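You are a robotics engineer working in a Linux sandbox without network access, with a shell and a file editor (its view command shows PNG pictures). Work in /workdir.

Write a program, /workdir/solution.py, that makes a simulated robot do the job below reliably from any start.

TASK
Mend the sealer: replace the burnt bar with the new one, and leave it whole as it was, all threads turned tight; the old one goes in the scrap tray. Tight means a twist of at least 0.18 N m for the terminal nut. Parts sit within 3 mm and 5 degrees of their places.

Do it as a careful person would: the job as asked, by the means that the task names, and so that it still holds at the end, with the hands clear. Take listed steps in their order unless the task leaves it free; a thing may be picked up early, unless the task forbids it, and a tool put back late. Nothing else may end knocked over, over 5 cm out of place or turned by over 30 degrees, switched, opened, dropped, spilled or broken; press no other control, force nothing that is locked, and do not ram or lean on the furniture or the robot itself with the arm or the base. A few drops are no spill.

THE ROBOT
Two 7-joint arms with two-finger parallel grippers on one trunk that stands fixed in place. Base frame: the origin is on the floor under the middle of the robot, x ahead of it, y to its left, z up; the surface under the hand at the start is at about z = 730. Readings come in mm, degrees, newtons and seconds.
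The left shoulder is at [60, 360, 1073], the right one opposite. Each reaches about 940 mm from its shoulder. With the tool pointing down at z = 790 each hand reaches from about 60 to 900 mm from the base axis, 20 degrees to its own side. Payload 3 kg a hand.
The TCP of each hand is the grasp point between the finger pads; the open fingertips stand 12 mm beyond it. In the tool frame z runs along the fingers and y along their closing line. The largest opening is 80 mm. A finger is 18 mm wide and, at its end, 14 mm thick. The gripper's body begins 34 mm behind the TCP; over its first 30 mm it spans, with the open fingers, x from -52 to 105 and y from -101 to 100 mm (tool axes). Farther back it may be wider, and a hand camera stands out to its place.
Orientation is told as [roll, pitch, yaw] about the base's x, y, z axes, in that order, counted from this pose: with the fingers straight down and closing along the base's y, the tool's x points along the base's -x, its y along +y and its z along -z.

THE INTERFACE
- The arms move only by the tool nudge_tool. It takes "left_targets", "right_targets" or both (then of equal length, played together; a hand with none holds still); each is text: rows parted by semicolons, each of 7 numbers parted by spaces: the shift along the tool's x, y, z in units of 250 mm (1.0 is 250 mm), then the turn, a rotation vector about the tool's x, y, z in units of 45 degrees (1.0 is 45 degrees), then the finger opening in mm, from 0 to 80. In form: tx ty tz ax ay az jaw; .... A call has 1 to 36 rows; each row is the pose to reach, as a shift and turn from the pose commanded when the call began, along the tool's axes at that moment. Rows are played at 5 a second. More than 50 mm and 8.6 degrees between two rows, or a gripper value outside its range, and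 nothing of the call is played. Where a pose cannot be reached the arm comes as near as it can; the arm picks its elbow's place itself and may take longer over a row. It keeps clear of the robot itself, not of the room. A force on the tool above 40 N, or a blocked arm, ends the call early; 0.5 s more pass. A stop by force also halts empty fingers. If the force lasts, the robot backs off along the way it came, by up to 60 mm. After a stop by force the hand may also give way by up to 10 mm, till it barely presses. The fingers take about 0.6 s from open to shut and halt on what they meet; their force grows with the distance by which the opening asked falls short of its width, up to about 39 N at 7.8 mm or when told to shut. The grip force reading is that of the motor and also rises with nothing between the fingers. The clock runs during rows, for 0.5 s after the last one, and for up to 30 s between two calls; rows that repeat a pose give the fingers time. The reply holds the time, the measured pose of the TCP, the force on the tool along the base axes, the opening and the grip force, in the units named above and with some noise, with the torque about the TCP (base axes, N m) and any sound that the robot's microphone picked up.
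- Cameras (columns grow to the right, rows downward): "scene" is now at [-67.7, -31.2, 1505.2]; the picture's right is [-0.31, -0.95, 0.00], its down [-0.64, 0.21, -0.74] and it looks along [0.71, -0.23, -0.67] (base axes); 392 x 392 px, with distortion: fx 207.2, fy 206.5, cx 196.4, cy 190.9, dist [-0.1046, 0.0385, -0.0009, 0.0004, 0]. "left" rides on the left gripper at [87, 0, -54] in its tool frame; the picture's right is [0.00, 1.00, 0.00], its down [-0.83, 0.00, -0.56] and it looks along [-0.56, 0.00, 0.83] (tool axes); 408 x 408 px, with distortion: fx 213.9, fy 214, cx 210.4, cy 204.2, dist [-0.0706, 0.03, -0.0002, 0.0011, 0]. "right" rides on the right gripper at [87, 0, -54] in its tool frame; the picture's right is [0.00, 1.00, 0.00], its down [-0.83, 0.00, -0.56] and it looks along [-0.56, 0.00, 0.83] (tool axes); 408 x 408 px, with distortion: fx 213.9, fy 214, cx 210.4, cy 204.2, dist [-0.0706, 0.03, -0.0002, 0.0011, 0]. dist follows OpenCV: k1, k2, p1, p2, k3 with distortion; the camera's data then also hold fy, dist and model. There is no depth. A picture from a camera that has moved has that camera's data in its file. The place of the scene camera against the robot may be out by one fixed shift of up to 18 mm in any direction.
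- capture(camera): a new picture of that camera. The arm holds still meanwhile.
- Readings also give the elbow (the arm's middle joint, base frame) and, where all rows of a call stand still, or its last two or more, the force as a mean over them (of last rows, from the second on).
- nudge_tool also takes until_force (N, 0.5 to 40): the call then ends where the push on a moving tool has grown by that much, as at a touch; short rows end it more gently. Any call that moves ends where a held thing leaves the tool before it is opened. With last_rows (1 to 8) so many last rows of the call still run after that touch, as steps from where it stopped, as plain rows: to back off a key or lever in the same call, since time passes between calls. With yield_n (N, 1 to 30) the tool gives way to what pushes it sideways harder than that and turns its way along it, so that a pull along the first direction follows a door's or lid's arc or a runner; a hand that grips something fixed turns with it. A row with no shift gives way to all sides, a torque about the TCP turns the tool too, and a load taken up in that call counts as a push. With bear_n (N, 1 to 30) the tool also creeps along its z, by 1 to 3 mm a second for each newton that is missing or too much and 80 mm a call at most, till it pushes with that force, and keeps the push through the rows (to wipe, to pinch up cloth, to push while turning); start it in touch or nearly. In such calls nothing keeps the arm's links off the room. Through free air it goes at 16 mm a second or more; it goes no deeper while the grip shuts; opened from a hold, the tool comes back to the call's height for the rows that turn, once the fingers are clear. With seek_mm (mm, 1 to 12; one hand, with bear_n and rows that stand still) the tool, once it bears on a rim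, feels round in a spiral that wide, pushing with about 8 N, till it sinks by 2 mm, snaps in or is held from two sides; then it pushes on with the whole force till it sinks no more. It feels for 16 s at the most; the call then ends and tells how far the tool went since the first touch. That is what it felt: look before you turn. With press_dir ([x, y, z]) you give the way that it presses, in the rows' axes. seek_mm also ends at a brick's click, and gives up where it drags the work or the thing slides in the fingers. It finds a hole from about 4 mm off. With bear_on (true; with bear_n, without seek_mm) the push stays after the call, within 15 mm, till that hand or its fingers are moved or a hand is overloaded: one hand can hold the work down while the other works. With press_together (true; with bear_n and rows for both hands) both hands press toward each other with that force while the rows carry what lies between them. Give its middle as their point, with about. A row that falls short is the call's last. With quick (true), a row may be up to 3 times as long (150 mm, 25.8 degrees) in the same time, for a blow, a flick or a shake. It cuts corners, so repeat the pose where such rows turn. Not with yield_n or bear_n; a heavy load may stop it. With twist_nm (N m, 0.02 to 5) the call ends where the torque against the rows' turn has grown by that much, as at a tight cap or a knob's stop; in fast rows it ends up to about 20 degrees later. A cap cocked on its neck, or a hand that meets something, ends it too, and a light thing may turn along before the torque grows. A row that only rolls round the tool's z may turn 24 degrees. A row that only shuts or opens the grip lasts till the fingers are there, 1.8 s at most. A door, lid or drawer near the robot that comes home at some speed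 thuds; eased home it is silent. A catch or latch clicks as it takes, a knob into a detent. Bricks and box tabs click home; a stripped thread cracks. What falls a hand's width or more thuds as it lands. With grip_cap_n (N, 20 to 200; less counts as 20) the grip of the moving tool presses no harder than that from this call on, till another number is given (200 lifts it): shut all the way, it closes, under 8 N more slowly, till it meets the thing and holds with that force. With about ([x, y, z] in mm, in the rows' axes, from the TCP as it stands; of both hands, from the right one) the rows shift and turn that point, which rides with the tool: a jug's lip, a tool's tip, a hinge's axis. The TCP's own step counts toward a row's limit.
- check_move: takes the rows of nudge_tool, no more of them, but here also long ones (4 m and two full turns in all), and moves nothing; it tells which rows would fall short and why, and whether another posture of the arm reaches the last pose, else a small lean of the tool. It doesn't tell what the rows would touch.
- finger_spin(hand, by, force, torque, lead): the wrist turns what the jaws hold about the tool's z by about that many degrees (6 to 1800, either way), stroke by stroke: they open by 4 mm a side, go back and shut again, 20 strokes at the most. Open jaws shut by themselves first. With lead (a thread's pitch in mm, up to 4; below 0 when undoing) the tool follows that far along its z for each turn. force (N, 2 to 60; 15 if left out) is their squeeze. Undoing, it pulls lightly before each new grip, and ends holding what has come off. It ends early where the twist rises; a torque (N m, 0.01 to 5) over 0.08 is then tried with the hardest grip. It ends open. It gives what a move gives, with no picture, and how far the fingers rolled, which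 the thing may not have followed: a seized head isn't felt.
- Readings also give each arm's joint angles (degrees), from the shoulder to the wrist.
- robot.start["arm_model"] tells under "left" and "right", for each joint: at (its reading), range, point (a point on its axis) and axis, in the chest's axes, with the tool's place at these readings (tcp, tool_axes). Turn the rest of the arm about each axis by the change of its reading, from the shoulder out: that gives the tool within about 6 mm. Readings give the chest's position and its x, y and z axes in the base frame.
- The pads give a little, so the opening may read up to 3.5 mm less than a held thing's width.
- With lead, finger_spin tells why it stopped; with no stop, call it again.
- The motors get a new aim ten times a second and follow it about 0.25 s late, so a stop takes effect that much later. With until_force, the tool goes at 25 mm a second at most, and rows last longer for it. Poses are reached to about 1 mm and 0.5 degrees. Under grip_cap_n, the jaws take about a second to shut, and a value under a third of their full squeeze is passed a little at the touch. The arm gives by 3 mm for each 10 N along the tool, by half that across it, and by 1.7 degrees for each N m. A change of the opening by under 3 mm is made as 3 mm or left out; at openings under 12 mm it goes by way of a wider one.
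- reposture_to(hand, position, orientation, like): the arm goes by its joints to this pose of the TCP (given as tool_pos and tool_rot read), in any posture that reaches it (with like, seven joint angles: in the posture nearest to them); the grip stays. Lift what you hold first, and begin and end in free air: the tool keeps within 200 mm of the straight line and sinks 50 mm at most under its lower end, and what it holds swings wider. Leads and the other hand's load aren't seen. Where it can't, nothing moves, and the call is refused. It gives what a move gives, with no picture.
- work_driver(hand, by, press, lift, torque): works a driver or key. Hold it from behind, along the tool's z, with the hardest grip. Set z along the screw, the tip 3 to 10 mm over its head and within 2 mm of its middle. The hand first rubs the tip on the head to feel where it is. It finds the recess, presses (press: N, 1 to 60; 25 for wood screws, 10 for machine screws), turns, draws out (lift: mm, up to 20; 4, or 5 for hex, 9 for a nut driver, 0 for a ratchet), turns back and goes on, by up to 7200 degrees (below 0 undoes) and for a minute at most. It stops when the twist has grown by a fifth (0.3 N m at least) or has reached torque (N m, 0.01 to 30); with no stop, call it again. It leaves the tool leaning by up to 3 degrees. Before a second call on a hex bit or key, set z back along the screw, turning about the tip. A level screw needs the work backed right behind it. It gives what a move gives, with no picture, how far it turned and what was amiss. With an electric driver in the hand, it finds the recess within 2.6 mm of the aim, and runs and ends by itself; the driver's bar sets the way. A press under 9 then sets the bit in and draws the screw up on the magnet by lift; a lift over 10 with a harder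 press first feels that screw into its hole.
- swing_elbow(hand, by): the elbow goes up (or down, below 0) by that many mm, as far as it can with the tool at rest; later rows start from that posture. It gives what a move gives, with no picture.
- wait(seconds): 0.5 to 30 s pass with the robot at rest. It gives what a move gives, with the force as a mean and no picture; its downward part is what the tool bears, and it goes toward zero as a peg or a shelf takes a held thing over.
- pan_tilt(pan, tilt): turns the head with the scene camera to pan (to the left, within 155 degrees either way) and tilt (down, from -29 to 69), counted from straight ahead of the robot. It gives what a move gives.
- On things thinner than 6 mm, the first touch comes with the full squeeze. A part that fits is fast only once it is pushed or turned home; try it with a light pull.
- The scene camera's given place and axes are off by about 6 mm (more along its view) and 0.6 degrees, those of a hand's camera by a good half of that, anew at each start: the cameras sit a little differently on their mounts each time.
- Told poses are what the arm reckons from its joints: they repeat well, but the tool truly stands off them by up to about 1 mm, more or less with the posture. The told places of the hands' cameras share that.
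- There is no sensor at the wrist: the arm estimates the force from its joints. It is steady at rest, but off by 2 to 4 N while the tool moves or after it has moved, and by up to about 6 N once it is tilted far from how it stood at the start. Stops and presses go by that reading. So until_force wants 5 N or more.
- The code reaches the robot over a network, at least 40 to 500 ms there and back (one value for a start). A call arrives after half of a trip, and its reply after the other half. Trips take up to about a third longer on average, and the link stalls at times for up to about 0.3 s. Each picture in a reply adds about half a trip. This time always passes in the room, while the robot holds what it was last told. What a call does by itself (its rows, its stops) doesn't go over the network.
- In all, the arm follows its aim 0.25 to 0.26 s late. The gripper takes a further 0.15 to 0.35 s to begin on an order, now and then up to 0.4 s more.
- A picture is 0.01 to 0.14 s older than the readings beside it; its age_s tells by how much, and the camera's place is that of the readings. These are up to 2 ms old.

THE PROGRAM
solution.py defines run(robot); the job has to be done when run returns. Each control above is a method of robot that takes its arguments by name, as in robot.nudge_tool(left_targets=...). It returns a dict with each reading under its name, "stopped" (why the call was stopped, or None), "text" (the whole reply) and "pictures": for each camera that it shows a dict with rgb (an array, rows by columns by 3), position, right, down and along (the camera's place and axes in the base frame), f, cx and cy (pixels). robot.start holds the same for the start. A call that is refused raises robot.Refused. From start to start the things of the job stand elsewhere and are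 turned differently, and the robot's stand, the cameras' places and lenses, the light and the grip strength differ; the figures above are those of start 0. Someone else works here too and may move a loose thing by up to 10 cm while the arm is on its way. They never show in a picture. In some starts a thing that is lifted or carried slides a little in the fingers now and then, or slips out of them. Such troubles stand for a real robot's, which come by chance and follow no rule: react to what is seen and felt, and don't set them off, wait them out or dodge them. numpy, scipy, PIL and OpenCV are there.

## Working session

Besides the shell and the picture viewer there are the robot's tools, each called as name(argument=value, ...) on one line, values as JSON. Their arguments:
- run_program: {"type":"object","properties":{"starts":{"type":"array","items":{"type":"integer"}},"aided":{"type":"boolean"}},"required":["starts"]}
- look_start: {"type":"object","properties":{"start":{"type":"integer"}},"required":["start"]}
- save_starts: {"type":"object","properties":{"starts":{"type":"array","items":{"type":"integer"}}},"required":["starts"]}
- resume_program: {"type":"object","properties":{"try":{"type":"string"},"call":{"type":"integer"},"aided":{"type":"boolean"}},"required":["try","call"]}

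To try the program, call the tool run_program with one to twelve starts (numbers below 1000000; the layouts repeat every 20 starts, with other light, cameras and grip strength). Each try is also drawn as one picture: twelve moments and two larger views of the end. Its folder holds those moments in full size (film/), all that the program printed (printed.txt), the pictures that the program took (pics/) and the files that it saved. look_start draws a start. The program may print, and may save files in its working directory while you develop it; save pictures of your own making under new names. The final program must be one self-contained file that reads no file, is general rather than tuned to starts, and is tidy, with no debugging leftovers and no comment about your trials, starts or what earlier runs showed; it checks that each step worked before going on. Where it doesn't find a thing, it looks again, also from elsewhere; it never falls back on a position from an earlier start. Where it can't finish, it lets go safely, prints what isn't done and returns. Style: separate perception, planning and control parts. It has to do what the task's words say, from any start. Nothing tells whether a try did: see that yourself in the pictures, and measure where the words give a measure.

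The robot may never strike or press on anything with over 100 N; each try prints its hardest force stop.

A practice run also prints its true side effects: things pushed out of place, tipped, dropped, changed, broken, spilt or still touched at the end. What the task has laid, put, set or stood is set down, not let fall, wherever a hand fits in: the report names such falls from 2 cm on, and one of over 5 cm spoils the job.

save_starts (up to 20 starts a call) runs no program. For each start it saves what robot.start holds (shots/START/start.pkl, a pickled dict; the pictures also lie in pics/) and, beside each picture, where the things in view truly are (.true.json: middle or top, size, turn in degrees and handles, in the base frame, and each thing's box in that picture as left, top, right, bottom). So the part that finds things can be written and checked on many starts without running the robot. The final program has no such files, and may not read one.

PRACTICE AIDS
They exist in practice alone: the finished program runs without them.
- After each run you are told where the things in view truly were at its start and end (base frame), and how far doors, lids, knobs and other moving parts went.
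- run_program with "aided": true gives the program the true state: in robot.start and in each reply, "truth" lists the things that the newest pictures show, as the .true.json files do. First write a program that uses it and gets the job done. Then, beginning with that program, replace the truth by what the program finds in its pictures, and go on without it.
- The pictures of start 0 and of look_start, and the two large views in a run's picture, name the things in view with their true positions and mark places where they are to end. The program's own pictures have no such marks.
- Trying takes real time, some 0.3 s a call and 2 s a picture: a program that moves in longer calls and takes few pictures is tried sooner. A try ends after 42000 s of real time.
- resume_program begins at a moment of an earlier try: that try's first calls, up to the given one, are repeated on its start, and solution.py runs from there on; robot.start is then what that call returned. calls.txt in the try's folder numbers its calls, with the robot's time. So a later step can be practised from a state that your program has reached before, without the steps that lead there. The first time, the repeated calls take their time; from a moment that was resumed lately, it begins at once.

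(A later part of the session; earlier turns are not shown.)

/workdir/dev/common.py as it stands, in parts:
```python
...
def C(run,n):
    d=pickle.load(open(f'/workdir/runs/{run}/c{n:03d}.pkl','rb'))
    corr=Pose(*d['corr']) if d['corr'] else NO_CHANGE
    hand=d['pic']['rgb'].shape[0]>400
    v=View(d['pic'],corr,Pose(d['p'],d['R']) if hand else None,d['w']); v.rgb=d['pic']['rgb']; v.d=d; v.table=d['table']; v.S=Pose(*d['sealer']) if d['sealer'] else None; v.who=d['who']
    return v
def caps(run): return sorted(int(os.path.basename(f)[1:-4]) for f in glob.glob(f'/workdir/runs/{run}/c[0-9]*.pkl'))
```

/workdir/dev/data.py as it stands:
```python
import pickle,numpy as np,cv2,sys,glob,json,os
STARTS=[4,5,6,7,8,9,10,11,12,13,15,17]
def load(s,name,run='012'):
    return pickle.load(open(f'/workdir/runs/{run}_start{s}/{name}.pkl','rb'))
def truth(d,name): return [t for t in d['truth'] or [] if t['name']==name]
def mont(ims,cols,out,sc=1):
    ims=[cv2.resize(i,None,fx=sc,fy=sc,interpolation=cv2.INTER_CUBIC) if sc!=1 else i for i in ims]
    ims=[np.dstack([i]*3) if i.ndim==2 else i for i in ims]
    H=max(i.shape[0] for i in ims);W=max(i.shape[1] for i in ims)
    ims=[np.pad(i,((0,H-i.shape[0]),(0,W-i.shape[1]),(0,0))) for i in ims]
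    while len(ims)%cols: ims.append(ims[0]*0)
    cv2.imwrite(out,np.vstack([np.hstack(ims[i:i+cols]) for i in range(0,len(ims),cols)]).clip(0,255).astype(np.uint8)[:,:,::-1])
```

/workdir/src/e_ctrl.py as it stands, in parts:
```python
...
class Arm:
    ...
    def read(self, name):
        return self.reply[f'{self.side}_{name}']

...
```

run_program(starts=[20,21,22,24,26,27,28,29,30,31,32,33], aided=true)

```text
start 20: the program ran to its end; ended at 504 s after 159 calls; force stops 0; side effects: none; picture: runs/021_start20/film.png
truly, at the start (base frame, mm): new bar middle [533.0, -28.0, 747.0], turned -91.0 degrees; terminal nut middle [688.0, -45.0, 811.0], turned -90.0 degrees; terminal nut middle [688.0, -245.0, 811.0], turned -90.0 degrees; burnt bar middle [688.0, -145.0, 799.0], turned -90.0 degrees; sealer scrap top [542.0, -357.0, 734.0], turned -76.0 degrees; sealer press arm middle [688.0, -348.0, 987.0], turned to 100.0 degrees (shut 0.0, open 100.0); filling funnel middle [708.0, 190.0, 782.0], turned -90.0 degrees; thumb nut middle [568.0, 220.0, 737.0], turned -90.0 degrees; bar rest middle [533.0, -28.0, 736.0], turned -91.0 degrees; funnel rest middle [708.0, 190.0, 745.0], turned -90.0 degrees; ring arm middle [553.0, 347.0, 738.0], turned 0.0 degrees; scrap tray middle [542.0, -357.0, 741.0], turned -76.0 degrees; filling stand base middle [688.0, 350.0, 819.0], turned -90.0 degrees; bag sealer middle [685.0, -181.0, 788.0], turned -90.0 degrees; spacer sleeve middle [633.0, 475.0, 797.0], turned -90.0 degrees; sealer leaflet middle [869.0, -147.0, 863.0], turned -87.0 degrees
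truly, at the end (base frame, mm): new bar middle [532.0, -28.0, 747.0], turned -91.0 degrees; terminal nut middle [468.0, -45.0, 737.0], turned 29.0 degrees; terminal nut middle [468.0, -174.0, 737.0], turned 90.0 degrees; burnt bar middle [562.0, -225.0, 748.0], turned -76.0 degrees; sealer scrap top [542.0, -357.0, 734.0], turned -76.0 degrees; bag sealer middle [684.0, -181.0, 788.0], turned -90.0 degrees; scrap tray middle [542.0, -357.0, 741.0], turned -76.0 degrees; bar rest middle [533.0, -28.0, 736.0], turned -91.0 degrees; sealer leaflet middle [869.0, -147.0, 863.0], turned -87.0 degrees; ring arm middle [553.0, 347.0, 738.0], turned 0.0 degrees; spacer sleeve middle [633.0, 475.0, 797.0], turned -90.0 degrees; thumb nut middle [568.0, 220.0, 737.0], turned -90.0 degrees; bag spout middle [578.0, 545.0, 763.0], turned -90.0 degrees; filling funnel middle [708.0, 190.0, 782.0], turned -90.0 degrees; funnel rest middle [708.0, 190.0, 745.0], turned -90.0 degrees; filling stand base middle [688.0, 350.0, 819.0], turned -90.0 degrees
truly, parts that move: sealer press arm turns from 0 (shut) to 100 (open) degrees: 100 at the start, 100 to 100 on the way, 100 at the end
[109 382s] Setback: the burnt bar slipped out of the fingers.
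[119 405s] Setback: the burnt bar is not where it was.
[129 429s] Setback: the burnt bar is not where it was.
[139 455s] Setback: the burnt bar is not where it was.
[149 479s] Setback: the burnt bar is not where it was.
[159 503s] Setback: the burnt bar is not where it was.
[159 503s] le "solution.py", line 1252, in run
    Job(robot).mend()
    ~~~~~~~~~~~~~~~^^
  File "solution.py", line 1244, in mend
    self.attempt(self.scrap_old_bar)
    ~~~~~~~~~~~~^^^^^^^^^^^^^^^^^^^^
  File "solution.py", line 1236, in attempt
    raise Failed('trying again did not help')
<run_path>.Failed: trying again did not help

start 21: the program ran to its end; ended at 625 s after 202 calls; force stops 0; side effects: none; picture: runs/021_start21/film.png
truly, at the start (base frame, mm): new bar middle [595.0, -58.0, 747.0], turned -92.0 degrees; terminal nut middle [688.0, -45.0, 811.0], turned -90.0 degrees; terminal nut middle [688.0, -245.0, 811.0], turned -90.0 degrees; burnt bar middle [688.0, -145.0, 799.0], turned -90.0 degrees; sealer scrap top [497.0, -307.0, 734.0], turned -95.0 degrees; sealer press arm middle [688.0, -348.0, 987.0], turned to 100.0 degrees (shut 0.0, open 100.0); filling funnel middle [708.0, 190.0, 782.0], turned -90.0 degrees; scrap tray middle [497.0, -307.0, 741.0], turned -95.0 degrees; bar rest middle [595.0, -58.0, 736.0], turned -92.0 degrees; funnel rest middle [708.0, 190.0, 745.0], turned -90.0 degrees; sealer leaflet middle [895.0, -120.0, 863.0], turned -97.0 degrees; bag sealer middle [685.0, -181.0, 788.0], turned -90.0 degrees; thumb nut middle [568.0, 220.0, 737.0], turned -90.0 degrees; filling stand base middle [688.0, 350.0, 819.0], turned -90.0 degrees
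truly, at the end (base frame, mm): new bar middle [688.0, -146.0, 799.0], turned -90.0 degrees; terminal nut middle [545.0, -44.0, 737.0], turned 41.0 degrees; terminal nut middle [578.0, -365.0, 737.0], turned 84.0 degrees; burnt bar middle [498.0, -309.0, 739.0], turned -95.0 degrees; sealer scrap top [497.0, -307.0, 734.0], turned -95.0 degrees; sealer press arm middle [688.0, -348.0, 987.0], turned to 100.0 degrees (shut 0.0, open 100.0); scrap tray middle [497.0, -307.0, 741.0], turned -95.0 degrees; bag sealer middle [685.0, -181.0, 788.0], turned -90.0 degrees; bar rest middle [596.0, -58.0, 736.0], turned -92.0 degrees; ring arm middle [553.0, 348.0, 738.0], turned 0.0 degrees; spacer sleeve middle [633.0, 475.0, 797.0], turned -90.0 degrees; thumb nut middle [568.0, 220.0, 737.0], turned -90.0 degrees; bag spout middle [578.0, 545.0, 763.0], turned -90.0 degrees; filling stand base middle [688.0, 350.0, 819.0], turned -90.0 degrees; filling funnel middle [708.0, 190.0, 782.0], turned -90.0 degrees
truly, parts that move: sealer press arm turns from 0 (shut) to 100 (open) degrees: 100 at the start, 100 to 100 on the way, 100 at the end
[182 580s] Setback: the outer nut slipped out of the fingers.
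[202 624s] tion.py", line 1247, in mend
    self.attempt(self.fit_nut, k)
    ~~~~~~~~~~~~^^^^^^^^^^^^^^^^^
  File "solution.py", line 1232, in attempt
    self.surveyor.survey()
    ~~~~~~~~~~~~~~~~~~~~^^
  File "solution.py", line 944, in survey
    raise Failed(f'not found: {", ".join(missing)}')
<run_path>.Failed: not found: outer nut

start 22: the program ran to its end; ended at 974 s after 442 calls; force stops 0; side effects: none; picture: runs/021_start22/film.png
truly, at the start (base frame, mm): new bar middle [568.0, -56.0, 747.0], turned -109.0 degrees; terminal nut middle [688.0, -45.0, 811.0], turned -90.0 degrees; terminal nut middle [688.0, -245.0, 811.0], turned -90.0 degrees; burnt bar middle [688.0, -145.0, 799.0], turned -90.0 degrees; sealer scrap top [530.0, -330.0, 734.0], turned -89.0 degrees; sealer press arm middle [688.0, -348.0, 987.0], turned to 100.0 degrees (shut 0.0, open 100.0); scrap tray middle [530.0, -330.0, 741.0], turned -89.0 degrees; bar rest middle [568.0, -56.0, 736.0], turned -109.0 degrees; bag sealer middle [685.0, -181.0, 788.0], turned -90.0 degrees; thumb nut middle [568.0, 220.0, 737.0], turned -90.0 degrees
truly, at the end (base frame, mm): new bar middle [687.0, -146.0, 799.0], turned -90.0 degrees; terminal nut middle [686.0, -46.0, 811.0], turned 17.0 degrees; terminal nut middle [687.0, -246.0, 811.0], turned 19.0 degrees; burnt bar middle [530.0, -331.0, 739.0], turned -89.0 degrees; sealer scrap top [530.0, -330.0, 734.0], turned -89.0 degrees; sealer press arm middle [687.0, -348.0, 987.0], turned to 100.0 degrees (shut 0.0, open 100.0); bag sealer middle [684.0, -182.0, 788.0], turned -90.0 degrees; bar rest middle [568.0, -56.0, 736.0], turned -109.0 degrees; sealer leaflet middle [866.0, -189.0, 863.0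], turned -83.0 degrees; scrap tray middle [530.0, -330.0, 741.0], turned -89.0 degrees; ring arm middle [553.0, 348.0, 738.0], turned 0.0 degrees; spacer sleeve middle [633.0, 475.0, 797.0], turned -90.0 degrees; thumb nut middle [568.0, 220.0, 737.0], turned -90.0 degrees; bag spout middle [578.0, 545.0, 763.0], turned -90.0 degrees; filling funnel middle [708.0, 190.0, 782.0], turned -90.0 degrees; filling stand base middle [688.0, 350.0, 819.0], turned -90.0 degrees
truly, parts that move: sealer press arm turns from 0 (shut) to 100 (open) degrees: 100 at the start, 100 to 100 on the way, 100 at the end

start 24: the program ran to its end; ended at 487 s after 152 calls; force stops 0; side effects: sealer bar burnt is still touched; picture: runs/021_start24/film.png
truly, at the start (base frame, mm): new bar middle [528.0, -97.0, 747.0], turned -89.0 degrees; terminal nut middle [688.0, -95.0, 811.0], turned -90.0 degrees; terminal nut middle [688.0, -295.0, 811.0], turned -90.0 degrees; burnt bar middle [688.0, -195.0, 799.0], turned -90.0 degrees; sealer scrap top [531.0, -404.0, 734.0], turned -73.0 degrees; filling funnel middle [708.0, 140.0, 782.0], turned -90.0 degrees; thumb nut middle [568.0, 170.0, 737.0], turned -90.0 degrees; sealer press arm middle [688.0, -398.0, 987.0], turned to 100.0 degrees (shut 0.0, open 100.0); funnel rest middle [708.0, 140.0, 745.0], turned -90.0 degrees; scrap tray middle [531.0, -404.0, 741.0], turned -73.0 degrees; bar rest middle [528.0, -97.0, 736.0], turned -89.0 degrees; bag sealer middle [685.0, -231.0, 788.0], turned -90.0 degrees; filling stand base middle [688.0, 300.0, 819.0], turned -90.0 degrees; ring arm middle [553.0, 298.0, 738.0], turned 0.0 degrees; sealer leaflet middle [902.0, -194.0, 863.0], turned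 -93.0 degrees
truly, at the end (base frame, mm): new bar middle [528.0, -97.0, 747.0], turned -89.0 degrees; terminal nut middle [468.0, -95.0, 737.0], turned 26.0 degrees; terminal nut middle [469.0, -225.0, 737.0], turned 121.0 degrees; burnt bar middle [447.0, -449.0, 812.0], turned -73.0 degrees; sealer scrap top [531.0, -404.0, 734.0], turned -73.0 degrees; scrap tray middle [531.0, -404.0, 741.0], turned -73.0 degrees; sealer press arm middle [688.0, -398.0, 987.0], turned to 100.0 degrees (shut 0.0, open 100.0); bag sealer middle [685.0, -231.0, 788.0], turned -90.0 degrees; spacer sleeve middle [633.0, 425.0, 797.0], turned -90.0 degrees; ring arm middle [553.0, 298.0, 738.0], turned 0.0 degrees; bar rest middle [528.0, -97.0, 736.0], turned -89.0 degrees; bag spout middle [578.0, 495.0, 763.0], turned -90.0 degrees; thumb nut middle [568.0, 170.0, 737.0], turned -90.0 degrees; filling stand base middle [688.0, 300.0, 819.0], turned -90.0 degrees
truly, parts that move: sealer press arm turns from 0 (shut) to 100 (open) degrees: 100 at the start, 100 to 100 on the way, 100 at the end
[107 376s] Setback: the scrap tray is not where it was.
[116 398s] Setback: the scrap tray is not where it was.
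[125 420s] Setback: the scrap tray is not where it was.
[134 442s] Setback: the scrap tray is not where it was.
[143 464s] Setback: the scrap tray is not where it was.
[152 487s] Setback: the scrap tray is not where it was.
[152 487s] le "solution.py", line 1252, in run
    Job(robot).mend()
    ~~~~~~~~~~~~~~~^^
  File "solution.py", line 1244, in mend
    self.attempt(self.scrap_old_bar)
    ~~~~~~~~~~~~^^^^^^^^^^^^^^^^^^^^
  File "solution.py", line 1236, in attempt
    raise Failed('trying again did not help')
<run_path>.Failed: trying again did not help

start 26: the program ran to its end; ended at 399 s after 118 calls; force stops 0; side effects: none; picture: runs/021_start26/film.png
truly, at the start (base frame, mm): new bar middle [515.0, -60.0, 747.0], turned -75.0 degrees; terminal nut middle [688.0, -45.0, 811.0], turned -90.0 degrees; terminal nut middle [688.0, -245.0, 811.0], turned -90.0 degrees; burnt bar middle [688.0, -145.0, 799.0], turned -90.0 degrees; sealer scrap top [529.0, -365.0, 734.0], turned -99.0 degrees; sealer press arm middle [688.0, -348.0, 987.0], turned to 100.0 degrees (shut 0.0, open 100.0); scrap tray middle [529.0, -365.0, 741.0], turned -99.0 degrees; filling funnel middle [708.0, 190.0, 782.0], turned -90.0 degrees; bar rest middle [515.0, -60.0, 736.0], turned -75.0 degrees; bag sealer middle [685.0, -181.0, 788.0], turned -90.0 degrees; funnel rest middle [708.0, 190.0, 745.0], turned -90.0 degrees; thumb nut middle [568.0, 220.0, 737.0], turned -90.0 degrees; sealer leaflet middle [917.0, -158.0, 863.0], turned -91.0 degrees
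truly, at the end (base frame, mm): new bar middle [515.0, -60.0, 747.0], turned -75.0 degrees; terminal nut middle [579.0, -45.0, 737.0], turned 23.0 degrees; terminal nut middle [479.0, -185.0, 737.0], turned 87.0 degrees; burnt bar middle [688.0, -146.0, 799.0], turned -90.0 degrees; sealer scrap top [529.0, -365.0, 734.0], turned -99.0 degrees; sealer press arm middle [688.0, -348.0, 987.0], turned to 100.0 degrees (shut 0.0, open 100.0); bag sealer middle [684.0, -181.0, 788.0], turned -90.0 degrees; bar rest middle [515.0, -60.0, 736.0], turned -75.0 degrees; sealer leaflet middle [917.0, -158.0, 863.0], turned -91.0 degrees; ring arm middle [553.0, 348.0, 738.0], turned 0.0 degrees; scrap tray middle [529.0, -365.0, 741.0], turned -99.0 degrees; spacer sleeve middle [633.0, 475.0, 797.0], turned -90.0 degrees; thumb nut middle [568.0, 220.0, 737.0], turned -90.0 degrees; bag spout middle [578.0, 545.0, 763.0], turned -90.0 degrees; filling funnel middle [708.0, 190.0, 782.0], turned -90.0 degrees; filling stand base middle [688.0, 350.0, 819.0], turned -90.0 degrees
truly, parts that move: sealer press arm turns from 0 (shut) to 100 (open) degrees: 100 at the start, 100 to 100 on the way, 100 at the end
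[110 384s] Setback: the burnt bar slipped out of the fingers.
[118 398s] 33, in attempt
    return step(*arguments)
  File "solution.py", line 1099, in scrap_old_bar
    self.fetch_bar(OLD_BAR)
    ~~~~~~~~~~~~~~^^^^^^^^^
  File "solution.py", line 1023, in fetch_bar
    raise Failed(f'the {name} lies where the hand cannot take it')
<run_path>.Failed: the burnt bar lies where the hand cannot take it

start 27: the program ran to its end; ended at 1019 s after 425 calls; force stops 0; side effects: none; picture: runs/021_start27/film.png
truly, at the start (base frame, mm): new bar middle [526.0, -67.0, 747.0], turned -122.0 degrees; terminal nut middle [688.0, -45.0, 811.0], turned -90.0 degrees; terminal nut middle [688.0, -245.0, 811.0], turned -90.0 degrees; burnt bar middle [688.0, -145.0, 799.0], turned -90.0 degrees; sealer scrap top [519.0, -356.0, 734.0], turned -103.0 degrees; sealer press arm middle [688.0, -348.0, 987.0], turned to 100.0 degrees (shut 0.0, open 100.0); scrap tray middle [519.0, -356.0, 741.0], turned -103.0 degrees; thumb nut middle [568.0, 220.0, 737.0], turned -90.0 degrees; filling funnel middle [708.0, 190.0, 782.0], turned -90.0 degrees; bar rest middle [526.0, -67.0, 736.0], turned -122.0 degrees; funnel rest middle [708.0, 190.0, 745.0], turned -90.0 degrees; ring arm middle [553.0, 348.0, 738.0], turned 0.0 degrees; bag sealer middle [685.0, -181.0, 788.0], turned -90.0 degrees; filling stand base middle [688.0, 350.0, 819.0], turned -90.0 degrees; spacer sleeve middle [633.0, 475.0, 797.0], turned -90.0 degrees
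truly, at the end (base frame, mm): new bar middle [686.0, -145.0, 799.0], turned -90.0 degrees; terminal nut middle [686.0, -45.0, 811.0], turned 16.0 degrees; terminal nut middle [687.0, -245.0, 811.0], turned 20.0 degrees; burnt bar middle [519.0, -354.0, 739.0], turned -103.0 degrees; sealer scrap top [519.0, -356.0, 734.0], turned -103.0 degrees; sealer press arm middle [687.0, -348.0, 987.0], turned to 100.0 degrees (shut 0.0, open 100.0); bag sealer middle [684.0, -181.0, 788.0], turned -90.0 degrees; bar rest middle [526.0, -67.0, 736.0], turned -122.0 degrees; sealer leaflet middle [903.0, -138.0, 863.0], turned -83.0 degrees; scrap tray middle [519.0, -356.0, 741.0], turned -103.0 degrees; ring arm middle [553.0, 348.0, 738.0], turned 0.0 degrees; spacer sleeve middle [633.0, 475.0, 797.0], turned -90.0 degrees; thumb nut middle [568.0, 220.0, 737.0], turned -90.0 degrees; bag spout middle [578.0, 545.0, 763.0], turned -90.0 degrees; filling funnel middle [708.0, 190.0, 782.0], turned -90.0 degrees; filling stand base middle [688.0, 350.0, 819.0], turned -90.0 degrees
truly, parts that move: sealer press arm turns from 0 (shut) to 100 (open) degrees: 100 at the start, 100 to 100 on the way, 100 at the end

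start 28: the program ran to its end; ended at 503 s after 145 calls; force stops 0; side effects: none; picture: runs/021_start28/film.png
truly, at the start (base frame, mm): new bar middle [477.0, -137.0, 747.0], turned -86.0 degrees; terminal nut middle [688.0, -45.0, 811.0], turned -90.0 degrees; terminal nut middle [688.0, -245.0, 811.0], turned -90.0 degrees; burnt bar middle [688.0, -145.0, 799.0], turned -90.0 degrees; sealer scrap top [566.0, -352.0, 734.0], turned -93.0 degrees; sealer press arm middle [688.0, -348.0, 987.0], turned to 100.0 degrees (shut 0.0, open 100.0); filling funnel middle [708.0, 190.0, 782.0], turned -90.0 degrees; scrap tray middle [566.0, -352.0, 741.0], turned -93.0 degrees; bar rest middle [477.0, -137.0, 736.0], turned -86.0 degrees; bag sealer middle [685.0, -181.0, 788.0], turned -90.0 degrees; thumb nut middle [568.0, 220.0, 737.0], turned -90.0 degrees; funnel rest middle [708.0, 190.0, 745.0], turned -90.0 degrees; ring arm middle [553.0, 347.0, 738.0], turned 0.0 degrees; filling stand base middle [688.0, 350.0, 819.0], turned -90.0 degrees
truly, at the end (base frame, mm): new bar middle [530.0, -137.0, 742.0], turned -96.0 degrees; terminal nut middle [578.0, -45.0, 737.0], turned 36.0 degrees; terminal nut middle [579.0, -165.0, 737.0], turned 88.0 degrees; burnt bar middle [562.0, -352.0, 739.0], turned -93.0 degrees; sealer scrap top [563.0, -352.0, 734.0], turned -93.0 degrees; bag sealer middle [685.0, -181.0, 788.0], turned -90.0 degrees; sealer leaflet middle [904.0, -263.0, 863.0], turned -95.0 degrees; bar rest middle [474.0, -137.0, 736.0], turned -88.0 degrees; scrap tray middle [563.0, -352.0, 741.0], turned -93.0 degrees; filling funnel middle [708.0, 190.0, 782.0], turned -90.0 degrees; ring arm middle [553.0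, 347.0, 738.0], turned 0.0 degrees; funnel rest middle [708.0, 190.0, 745.0], turned -90.0 degrees; spacer sleeve middle [633.0, 475.0, 797.0], turned -90.0 degrees; thumb nut middle [568.0, 220.0, 737.0], turned -90.0 degrees; bag spout middle [578.0, 545.0, 763.0], turned -90.0 degrees; filling stand base middle [688.0, 350.0, 819.0], turned -90.0 degrees
truly, parts that move: sealer press arm turns from 0 (shut) to 100 (open) degrees: 100 at the start, 100 to 100 on the way, 100 at the end
[133 473s] Setback: the new bar slipped out of the fingers.
[145 502s] e 1233, in attempt
    return step(*arguments)
  File "solution.py", line 1142, in fit_new_bar
    self.fetch_bar(NEW_BAR)
    ~~~~~~~~~~~~~~^^^^^^^^^
  File "solution.py", line 1023, in fetch_bar
    raise Failed(f'the {name} lies where the hand cannot take it')
<run_path>.Failed: the new bar lies where the hand cannot take it

start 29: the program ran to its end; ended at 499 s after 158 calls; force stops 0; side effects: sealer bar burnt is still touched; picture: runs/021_start29/film.png
truly, at the start (base frame, mm): new bar middle [459.0, -40.0, 747.0], turned -102.0 degrees; terminal nut middle [638.0, -45.0, 811.0], turned -90.0 degrees; terminal nut middle [638.0, -245.0, 811.0], turned -90.0 degrees; burnt bar middle [638.0, -145.0, 799.0], turned -90.0 degrees; sealer scrap top [475.0, -350.0, 734.0], turned -71.0 degrees; sealer press arm middle [638.0, -348.0, 987.0], turned to 100.0 degrees (shut 0.0, open 100.0); scrap tray middle [475.0, -350.0, 741.0], turned -71.0 degrees; bag sealer middle [635.0, -181.0, 788.0], turned -90.0 degrees; bar rest middle [459.0, -40.0, 736.0], turned -102.0 degrees; thumb nut middle [518.0, 220.0, 737.0], turned -90.0 degrees; filling funnel middle [658.0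, 190.0, 782.0], turned -90.0 degrees
truly, at the end (base frame, mm): new bar middle [459.0, -40.0, 747.0], turned -102.0 degrees; terminal nut middle [528.0, -45.0, 737.0], turned 27.0 degrees; terminal nut middle [518.0, -196.0, 737.0], turned 93.0 degrees; burnt bar middle [389.0, -395.0, 815.0], turned -71.0 degrees; sealer scrap top [475.0, -350.0, 734.0], turned -71.0 degrees; scrap tray middle [475.0, -350.0, 741.0], turned -71.0 degrees; sealer press arm middle [638.0, -348.0, 987.0], turned to 100.0 degrees (shut 0.0, open 100.0); bag sealer middle [635.0, -181.0, 788.0], turned -90.0 degrees; ring arm middle [503.0, 347.0, 738.0], turned 0.0 degrees; spacer sleeve middle [583.0, 475.0, 797.0], turned -90.0 degrees; thumb nut middle [518.0, 220.0, 737.0], turned -90.0 degrees; bar rest middle [459.0, -40.0, 736.0], turned -102.0 degrees; bag spout middle [528.0, 545.0, 763.0], turned -90.0 degrees; filling funnel middle [658.0, 190.0, 782.0], turned -90.0 degrees; filling stand base middle [638.0, 350.0, 819.0], turned -90.0 degrees; funnel rest middle [658.0, 190.0, 745.0], turned -90.0 degrees
truly, parts that move: sealer press arm turns from 0 (shut) to 100 (open) degrees: 100 at the start, 100 to 100 on the way, 100 at the end
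[113 384s] Setback: the scrap tray is not where it was.
[122 408s] Setback: the scrap tray is not where it was.
[131 430s] Setback: the scrap tray is not where it was.
[140 453s] Setback: the scrap tray is not where it was.
[149 476s] Setback: the scrap tray is not where it was.
[158 499s] Setback: the scrap tray is not where it was.
[158 499s] le "solution.py", line 1252, in run
    Job(robot).mend()
    ~~~~~~~~~~~~~~~^^
  File "solution.py", line 1244, in mend
    self.attempt(self.scrap_old_bar)
    ~~~~~~~~~~~~^^^^^^^^^^^^^^^^^^^^
  File "solution.py", line 1236, in attempt
    raise Failed('trying again did not help')
<run_path>.Failed: trying again did not help

start 30: the program ran to its end; ended at 937 s after 405 calls; force stops 0; side effects: none; picture: runs/021_start30/film.png
truly, at the start (base frame, mm): new bar middle [547.0, -1.0, 747.0], turned -91.0 degrees; terminal nut middle [688.0, -45.0, 811.0], turned -90.0 degrees; terminal nut middle [688.0, -245.0, 811.0], turned -90.0 degrees; burnt bar middle [688.0, -145.0, 799.0], turned -90.0 degrees; sealer scrap top [497.0, -306.0, 734.0], turned -100.0 degrees; sealer press arm middle [688.0, -348.0, 987.0], turned to 100.0 degrees (shut 0.0, open 100.0); scrap tray middle [497.0, -306.0, 741.0], turned -100.0 degrees; bar rest middle [547.0, -1.0, 736.0], turned -91.0 degrees; bag sealer middle [685.0, -181.0, 788.0], turned -90.0 degrees; thumb nut middle [568.0, 220.0, 737.0], turned -90.0 degrees; sealer leaflet middle [855.0, -247.0, 863.0], turned -89.0 degrees; filling funnel middle [708.0, 190.0, 782.0], turned -90.0 degrees
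truly, at the end (base frame, mm): new bar middle [688.0, -145.0, 799.0], turned -91.0 degrees; terminal nut middle [689.0, -45.0, 811.0], turned 11.0 degrees; terminal nut middle [687.0, -245.0, 811.0], turned 6.0 degrees; burnt bar middle [496.0, -305.0, 739.0], turned -100.0 degrees; sealer scrap top [497.0, -306.0, 734.0], turned -100.0 degrees; sealer press arm middle [686.0, -348.0, 987.0], turned to 100.0 degrees (shut 0.0, open 100.0); bag sealer middle [685.0, -181.0, 788.0], turned -91.0 degrees; sealer leaflet middle [855.0, -247.0, 863.0], turned -89.0 degrees; bar rest middle [547.0, -1.0, 736.0], turned -91.0 degrees; scrap tray middle [497.0, -306.0, 741.0], turned -100.0 degrees; ring arm middle [553.0, 348.0, 738.0], turned 0.0 degrees; spacer sleeve middle [633.0, 475.0, 797.0], turned -90.0 degrees; thumb nut middle [568.0, 220.0, 737.0], turned -90.0 degrees; bag spout middle [578.0, 545.0, 763.0], turned -90.0 degrees; filling funnel middle [708.0, 190.0, 782.0], turned -90.0 degrees; filling stand base middle [688.0, 350.0, 819.0], turned -90.0 degrees
truly, parts that move: sealer press arm turns from 0 (shut) to 100 (open) degrees: 100 at the start, 100 to 100 on the way, 100 at the end

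start 31: the program ran to its end; ended at 952 s after 387 calls; force stops 0; side effects: none; picture: runs/021_start31/film.png
truly, at the start (base frame, mm): new bar middle [529.0, -27.0, 747.0], turned -72.0 degrees; terminal nut middle [688.0, -45.0, 811.0], turned -90.0 degrees; terminal nut middle [688.0, -245.0, 811.0], turned -90.0 degrees; burnt bar middle [688.0, -145.0, 799.0], turned -90.0 degrees; sealer scrap top [556.0, -322.0, 734.0], turned -96.0 degrees; sealer press arm middle [688.0, -348.0, 987.0], turned to 100.0 degrees (shut 0.0, open 100.0); scrap tray middle [556.0, -322.0, 741.0], turned -96.0 degrees; bar rest middle [529.0, -27.0, 736.0], turned -72.0 degrees; bag sealer middle [685.0, -181.0, 788.0], turned -90.0 degrees; thumb nut middle [568.0, 220.0, 737.0], turned -90.0 degrees; sealer leaflet middle [854.0, -258.0, 863.0], turned -89.0 degrees; filling funnel middle [708.0, 190.0, 782.0], turned -90.0 degrees
truly, at the end (base frame, mm): new bar middle [686.0, -145.0, 799.0], turned -90.0 degrees; terminal nut middle [687.0, -45.0, 811.0], turned 21.0 degrees; terminal nut middle [686.0, -245.0, 811.0], turned 17.0 degrees; burnt bar middle [553.0, -320.0, 739.0], turned -96.0 degrees; sealer scrap top [554.0, -322.0, 734.0], turned -96.0 degrees; sealer press arm middle [685.0, -348.0, 987.0], turned to 100.0 degrees (shut 0.0, open 100.0); bag sealer middle [683.0, -181.0, 788.0], turned -90.0 degrees; bar rest middle [529.0, -27.0, 736.0], turned -72.0 degrees; sealer leaflet middle [854.0, -258.0, 863.0], turned -89.0 degrees; scrap tray middle [554.0, -322.0, 741.0], turned -96.0 degrees; ring arm middle [553.0, 348.0, 738.0], turned 0.0 degrees; spacer sleeve middle [633.0, 475.0, 797.0], turned -90.0 degrees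; thumb nut middle [568.0, 220.0, 737.0], turned -90.0 degrees; bag spout middle [578.0, 545.0, 763.0], turned -90.0 degrees; filling funnel middle [708.0, 190.0, 782.0], turned -90.0 degrees; filling stand base middle [688.0, 350.0, 819.0], turned -90.0 degrees
truly, parts that move: sealer press arm turns from 0 (shut) to 100 (open) degrees: 100 at the start, 100 to 100 on the way, 100 at the end

start 32: the program ran to its end; ended at 889 s after 359 calls; force stops 0; side effects: none; picture: runs/021_start32/film.png
truly, at the start (base frame, mm): new bar middle [458.0, -85.0, 747.0], turned -80.0 degrees; terminal nut middle [638.0, -95.0, 811.0], turned -90.0 degrees; terminal nut middle [638.0, -295.0, 811.0], turned -90.0 degrees; burnt bar middle [638.0, -195.0, 799.0], turned -90.0 degrees; sealer scrap top [486.0, -381.0, 734.0], turned -86.0 degrees; sealer press arm middle [638.0, -398.0, 987.0], turned to 100.0 degrees (shut 0.0, open 100.0); scrap tray middle [486.0, -381.0, 741.0], turned -86.0 degrees; filling funnel middle [658.0, 140.0, 782.0], turned -90.0 degrees; sealer leaflet middle [800.0, -152.0, 863.0], turned -92.0 degrees; bag sealer middle [635.0, -231.0, 788.0], turned -90.0 degrees; funnel rest middle [658.0, 140.0, 745.0], turned -90.0 degrees; bar rest middle [458.0, -85.0, 736.0], turned -80.0 degrees; thumb nut middle [518.0, 170.0, 737.0], turned -90.0 degrees
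truly, at the end (base frame, mm): new bar middle [637.0, -195.0, 799.0], turned -90.0 degrees; terminal nut middle [636.0, -95.0, 811.0], turned 21.0 degrees; terminal nut middle [520.0, -179.0, 737.0], turned 103.0 degrees; burnt bar middle [483.0, -382.0, 739.0], turned -86.0 degrees; sealer scrap top [486.0, -381.0, 734.0], turned -86.0 degrees; bar rest middle [458.0, -85.0, 736.0], turned -80.0 degrees; bag sealer middle [634.0, -231.0, 788.0], turned -90.0 degrees; thumb nut middle [518.0, 170.0, 737.0], turned -90.0 degrees; filling funnel middle [658.0, 140.0, 782.0], turned -90.0 degrees; funnel rest middle [658.0, 140.0, 745.0], turned -90.0 degrees; sealer leaflet middle [800.0, -152.0, 863.0], turned -92.0 degrees; scrap tray middle [486.0, -381.0, 741.0], turned -86.0 degrees; spacer sleeve middle [583.0, 425.0, 797.0], turned -90.0 degrees; ring arm middle [503.0, 298.0, 738.0], turned 0.0 degrees; bag spout middle [528.0, 495.0, 763.0], turned -90.0 degrees; sealer press arm middle [638.0, -397.0, 987.0], turned to 100.0 degrees (shut 0.0, open 100.0)
truly, parts that move: sealer press arm turns from 0 (shut) to 100 (open) degrees: 100 at the start, 100 to 100 on the way, 100 at the end
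[289 715s] Setback: the inner nut is not where it was.
[303 750s] Setback: the inner nut is not where it was.
[317 784s] Setback: the inner nut is not where it was.
[331 818s] Setback: the inner nut is not where it was.
[345 854s] Setback: the inner nut is not where it was.
[359 889s] Setback: the inner nut is not where it was.
[359 889s] ^
  File "solution.py", line 1252, in run
    Job(robot).mend()
    ~~~~~~~~~~~~~~~^^
  File "solution.py", line 1247, in mend
    self.attempt(self.fit_nut, k)
    ~~~~~~~~~~~~^^^^^^^^^^^^^^^^^
  File "solution.py", line 1236, in attempt
    raise Failed('trying again did not help')
<run_path>.Failed: trying again did not help

start 33: the program ran to its end; ended at 882 s after 430 calls; force stops 0; side effects: none; picture: runs/021_start33/film.png
truly, at the start (base frame, mm): new bar middle [467.0, -150.0, 747.0], turned -99.0 degrees; terminal nut middle [688.0, -45.0, 811.0], turned -90.0 degrees; terminal nut middle [688.0, -245.0, 811.0], turned -90.0 degrees; burnt bar middle [688.0, -145.0, 799.0], turned -90.0 degrees; sealer scrap top [564.0, -293.0, 734.0], turned -93.0 degrees; filling funnel middle [708.0, 190.0, 782.0], turned -90.0 degrees; thumb nut middle [568.0, 220.0, 737.0], turned -90.0 degrees; sealer press arm middle [688.0, -348.0, 987.0], turned to 100.0 degrees (shut 0.0, open 100.0); funnel rest middle [708.0, 190.0, 745.0], turned -90.0 degrees; ring arm middle [553.0, 348.0, 738.0], turned 0.0 degrees; filling stand base middle [688.0, 350.0, 819.0], turned -90.0 degrees; scrap tray middle [564.0, -293.0, 741.0], turned -93.0 degrees; bar rest middle [467.0, -150.0, 736.0], turned -99.0 degrees; bag sealer middle [685.0, -181.0, 788.0], turned -90.0 degrees; spacer sleeve middle [633.0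, 475.0, 797.0], turned -90.0 degrees
truly, at the end (base frame, mm): new bar middle [687.0, -146.0, 799.0], turned -91.0 degrees; terminal nut middle [687.0, -45.0, 811.0], turned 7.0 degrees; terminal nut middle [686.0, -245.0, 811.0], turned 12.0 degrees; burnt bar middle [560.0, -293.0, 739.0], turned -93.0 degrees; sealer scrap top [560.0, -292.0, 734.0], turned -93.0 degrees; sealer press arm middle [686.0, -348.0, 987.0], turned to 100.0 degrees (shut 0.0, open 100.0); bag sealer middle [684.0, -181.0, 788.0], turned -90.0 degrees; sealer leaflet middle [866.0, -167.0, 863.0], turned -91.0 degrees; bar rest middle [467.0, -150.0, 736.0], turned -99.0 degrees; scrap tray middle [560.0, -292.0, 741.0], turned -93.0 degrees; ring arm middle [553.0, 348.0, 738.0], turned 0.0 degrees; spacer sleeve middle [633.0, 475.0, 797.0], turned -90.0 degrees; thumb nut middle [568.0, 220.0, 737.0], turned -90.0 degrees; bag spout middle [578.0, 545.0, 763.0], turned -90.0 degrees; filling funnel middle [708.0, 190.0, 782.0], turned -90.0 degrees; filling stand base middle [688.0, 350.0, 819.0], turned -90.0 degrees
truly, parts that move: sealer press arm turns from 0 (shut) to 100 (open) degrees: 100 at the start, 100 to 100 on the way, 100 at the end
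```

```bash
cd /workdir; for s in 20 21 26 28; do echo "== $s"; grep -n -B4 -A3 "slipped" runs/021_start$s/trace.txt | cut -c1-260 | head -9;  grep "# bar \|rings" runs/021_start$s/trace.txt | tail -3| cut -c1-220; done; grep -h "peck\|bar try" runs/021_start*/trace.txt | cut -c1-80
```

```text
== 20
122-106 372.8 nudge approach<lift_old_bar<scrap_old_bar  [687.7, -144.5, 808.2] [0.1, 0.2, 90.3] F [1.8, -0.1, 2.4] T -0.01 w 39.6  
123-107 374.2 nudge set_opening<grip<lift_old_bar<scrap_old_bar  [687.7, -144.4, 808.2] [0.1, 0.2, 89.8] F [1.7, 0.5, 2.5] T 0.03 w 23.4  
124-108 377.1 nudge feel<lift_old_bar<scrap_old_bar {'until_force': 10.0} [687.2, -145.1, 839.8] [-0.1, -0.3, 89.8] F [1.0, -0.1, -0.3] T -0.07 w 23.2  
125-109 382.4 nudge travel<look<look_past_load<lay_in_tray  [555.6, -236.3, 847.4] [-0.2, -0.1, 103.8] F [0.7, 1.2, 2.8] T -0.01 w 0.0 stopped in row 22 (right hand): the held thing left the tool 
126:   # !! Setback: the burnt bar slipped out of the fingers.
127-110 384.0 nudge set_opening<clear_hand  [555.6, -236.1, 847.8] [-0.1, -0.1, 103.8] F [0.7, 1.1, 3.0] T 0.0 w 44.2  
128-111 386.1 nudge feel<clear_hand {'until_force': 12.0} [555.4, -236.3, 872.2] [-0.1, -0.1, 103.8] F [0.4, 1.1, 1.1] T -0.03 w 44.2  
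129-112 389.6 nudge travel<look<look_past_load<survey  [517.5, -275.8, 1020.3] [0.3, 9.7, -0.1] F [2.0, 0.5, 0.3] T 0.01 w 80.0  
   # bar burnt bar [0.52 0.52 0.47 0.46 0.51] ([ 562.88 -227.59  752.28] 103.93 6.73) 0.68
   # rings ([ 467.   -174.74  745.4 ] [468.5  -45.74 745.4 ])
   # bar at [ 563.23 -227.93  760.03] 102.94 5.66 0.00
== 21
217-179 572.6 nudge approach<fetch_nut<fit_nut  [529.1, -44.5, 744.0] [0.1, 0.0, 0.3] F [0.0, -1.8, -1.4] T 0.11 w 43.7  
218-180 574.9 nudge set_opening<grip<fetch_nut<fit_nut  [529.1, -44.5, 744.0] [0.1, 0.0, 0.3] F [0.1, -1.7, -1.4] T 0.11 w 27.2  
219-181 576.0 nudge fetch_nut<fit_nut  [528.9, -44.4, 755.7] [0.1, 0.0, 0.3] F [0.4, -0.3, -0.4] T -0.19 w 27.2  
220-182 579.7 nudge travel<look<set_nut_on_stud<fit_nut  [563.2, -43.9, 848.1] [0.0, 0.2, 0.3] F [-0.1, -1.9, 0.8] T 0.02 w 17.1 stopped in row 13 (right hand): the held thing left the tool ['heard: thud']
221:   # !! Setback: the outer nut slipped out of the fingers.
222-183 581.5 nudge set_opening<clear_hand  [563.1, -43.9, 848.3] [0.0, 0.1, 0.3] F [-0.1, -0.7, 0.4] T -0.04 w 43.7  
223-184 583.9 nudge feel<clear_hand {'until_force': 12.0} [562.9, -44.1, 873.0] [0.0, 0.1, 0.3] F [-0.2, -1.9, 0.0] T 0.06 w 43.7  
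224-185 589.7 nudge travel<look<look_past_load<survey  [519.1, -274.8, 1020.4] [-0.1, 10.1, 0.2] F [0.3, 0.2, 0.2] T -0.12 w 79.5  
   # rings ([ 576.73 -365.38  745.1 ] [543.73 -44.38 745.1 ])
   # bar burnt bar [0.76 0.64 0.49 0.48 0.49] ([ 496.92 -310.57  740.9 ] 84.88 3.11) 0.90
   # rings ([ 576.73 -365.38  745.1 ] [543.73 -44.38 745.1 ])
== 26
123-107 379.2 nudge approach<lift_old_bar<scrap_old_bar  [687.7, -143.7, 808.0] [0.1, 0.0, 90.1] F [1.5, -0.8, -0.2] T 0.6 w 40.2  
124-108 380.1 nudge approach<lift_old_bar<scrap_old_bar  [687.7, -143.7, 808.0] [0.1, 0.0, 90.1] F [1.4, -0.6, -0.1] T 0.61 w 40.2  
125-109 381.6 nudge set_opening<grip<lift_old_bar<scrap_old_bar  [687.7, -143.7, 808.0] [0.0, 0.0, 90.1] F [1.5, -0.5, -0.2] T 0.59 w 23.5  
126-110 383.8 nudge feel<lift_old_bar<scrap_old_bar {'until_force': 10.0} [687.7, -144.6, 831.4] [0.0, 0.0, 90.1] F [-0.3, -1.8, -1.5] T 0.09 w 0.0 stopped in row 9 (right hand): the held thing left the tool 
127:   # !! Setback: the burnt bar slipped out of the fingers.
128-111 385.3 nudge set_opening<clear_hand  [687.6, -144.7, 831.3] [0.1, 0.0, 90.1] F [-0.2, -1.8, -1.7] T 0.11 w 44.6  
129-112 387.4 nudge feel<clear_hand {'until_force': 12.0} [687.5, -144.6, 856.6] [0.1, 0.0, 90.1] F [-2.0, 1.1, -1.8] T 0.01 w 44.6  
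130-113 392.9 nudge travel<look<look_past_load<survey  [518.2, -274.8, 1020.4] [0.1, 9.9, 0.0] F [-1.5, -0.1, -2.4] T 0.11 w 79.9  
   # bar burnt bar [0.48 0.49 0.45 0.53 0.47] ([ 687.71 -143.19  796.49] 88.01 19.87) 0.74
   # bar new bar [0.78 0.83 0.57 0.31 0.23] ([515.12 -59.77 752.57] 104.93 0.41) 0.98
   # rings ([ 478.84 -184.85  745.3 ] [579.34 -43.85 745.3 ])
== 28
157-131 468.9 nudge fetch_bar<fit_new_bar  [477.2, -137.5, 765.3] [-0.2, -0.7, 93.3] F [2.0, -1.9, -0.7] T -0.07 w 23.2  
158-132 468.9 captu look<see_bar_in_hand<thread_bar_on_studs<fit_new_bar {'camera': 'right'} [477.2, -137.5, 765.3] [-0.2, -0.7, 93.3] F [2.0, -1.9, -0.7] T -0.07 w 23.2  
159-   # bar in hand [0.34 0.06 1.44] [-0.28  0.4   0.18] 1.00
160-133 473.1 nudge travel<thread_bar_on_studs<fit_new_bar  [527.4, -139.0, 846.0] [0.1, -0.7, 92.9] F [0.3, -1.7, 0.0] T -0.03 w 0.0 stopped in row 13 (right hand): the held thing left the tool ['heard: thud']
161:   # !! Setback: the new bar slipped out of the fingers.
162-134 475.1 nudge set_opening<clear_hand  [527.3, -139.0, 846.1] [-0.1, -0.7, 92.9] F [0.0, -1.8, 0.1] T -0.04 w 44.3  
163-135 477.4 nudge feel<clear_hand {'until_force': 12.0} [527.6, -139.3, 870.8] [-0.1, -0.7, 92.9] F [1.3, -1.3, -1.1] T -0.01 w 44.3  
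164-136 481.7 nudge travel<look<look_past_load<survey  [518.5, -275.5, 1021.3] [0.2, 10.3, -0.1] F [1.5, -0.8, -0.8] T 0.08 w 79.9  
   # bar burnt bar [0.84 0.7  0.47 0.32 0.4 ] ([ 561.29 -354.06  741.93] 86.28 5.88) 0.93
   # bar new bar [0.4  0.35 0.24 0.17 0.16] ([ 474.85 -142.22  732.49] 91.94 5.24) 0.67
   # rings ([ 578.56 -166.92  745.7 ] [578.56 -46.92 745.7 ])
   # bar try [0 0 0] True [ 0.78  0.12 18.07]
   # bar try [0 0 0] False [-0.15  0.06 16.94]
   # bar try [1 0 0] False [ 0.04 -0.81 17.21]
   # bar try [0 0 0] False [ 0.11 -0.14 17.57]
   # peck [0 0 0] [ 0.29  0.   -6.15]
   # peck [0 0 0] [ 0.26 -0.51 -6.34]
   # bar try [0 0 0] False [ 0.16 -0.44 16.78]
   # peck [0 0 0] [ 0.18 -0.26 -6.51]
   # peck [0 0 0] [-0.4  -0.25 -5.54]
   # bar try [0 0 0] False [ 0.16 -0.2  17.69]
   # peck [0 0 0] [-0.21 -0.24 -6.11]
   # peck [0 0 0] [ 0.39 -0.46 -6.11]
   # bar try [0 0 0] False [-0.39 -0.   16.95]
   # peck [0 0 0] [ 0.16 -0.16 -6.03]
   # peck [0 0 0] [ 0.03 -0.59 -6.61]
   # bar try [0 0 0] False [ 0.65 -0.48 16.98]
   # peck [0 0 0] [-0.45 -0.31 -6.53]
   # bar try [0 0 0] False [-0.8  -0.1  17.33]
   # peck [0 0 0] [-0.04 -0.39 -6.72]
   # peck [0 0 0] [ 0.04  0.02 -5.44]
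```

```bash
cd /workdir; cat > /tmp/a2.py <<'E'
exec(open('/workdir/dev/common.py').read())
ims=[]
for run,after in (('021_start20',109),('021_start21',182),('021_start26',110),('021_start28',133)):
    ns=[n for n in caps(run) if n>after][:4]
    for n in ns[:4]:
        v=C(run,n); ims.append((255*(v.rgb/255.)**.7))
    while len(ims)%4: ims.append(ims[0]*0)
mont(ims,4,'v/a.png')
E
python3 /tmp/a2.py
```

```text
(no output)
```

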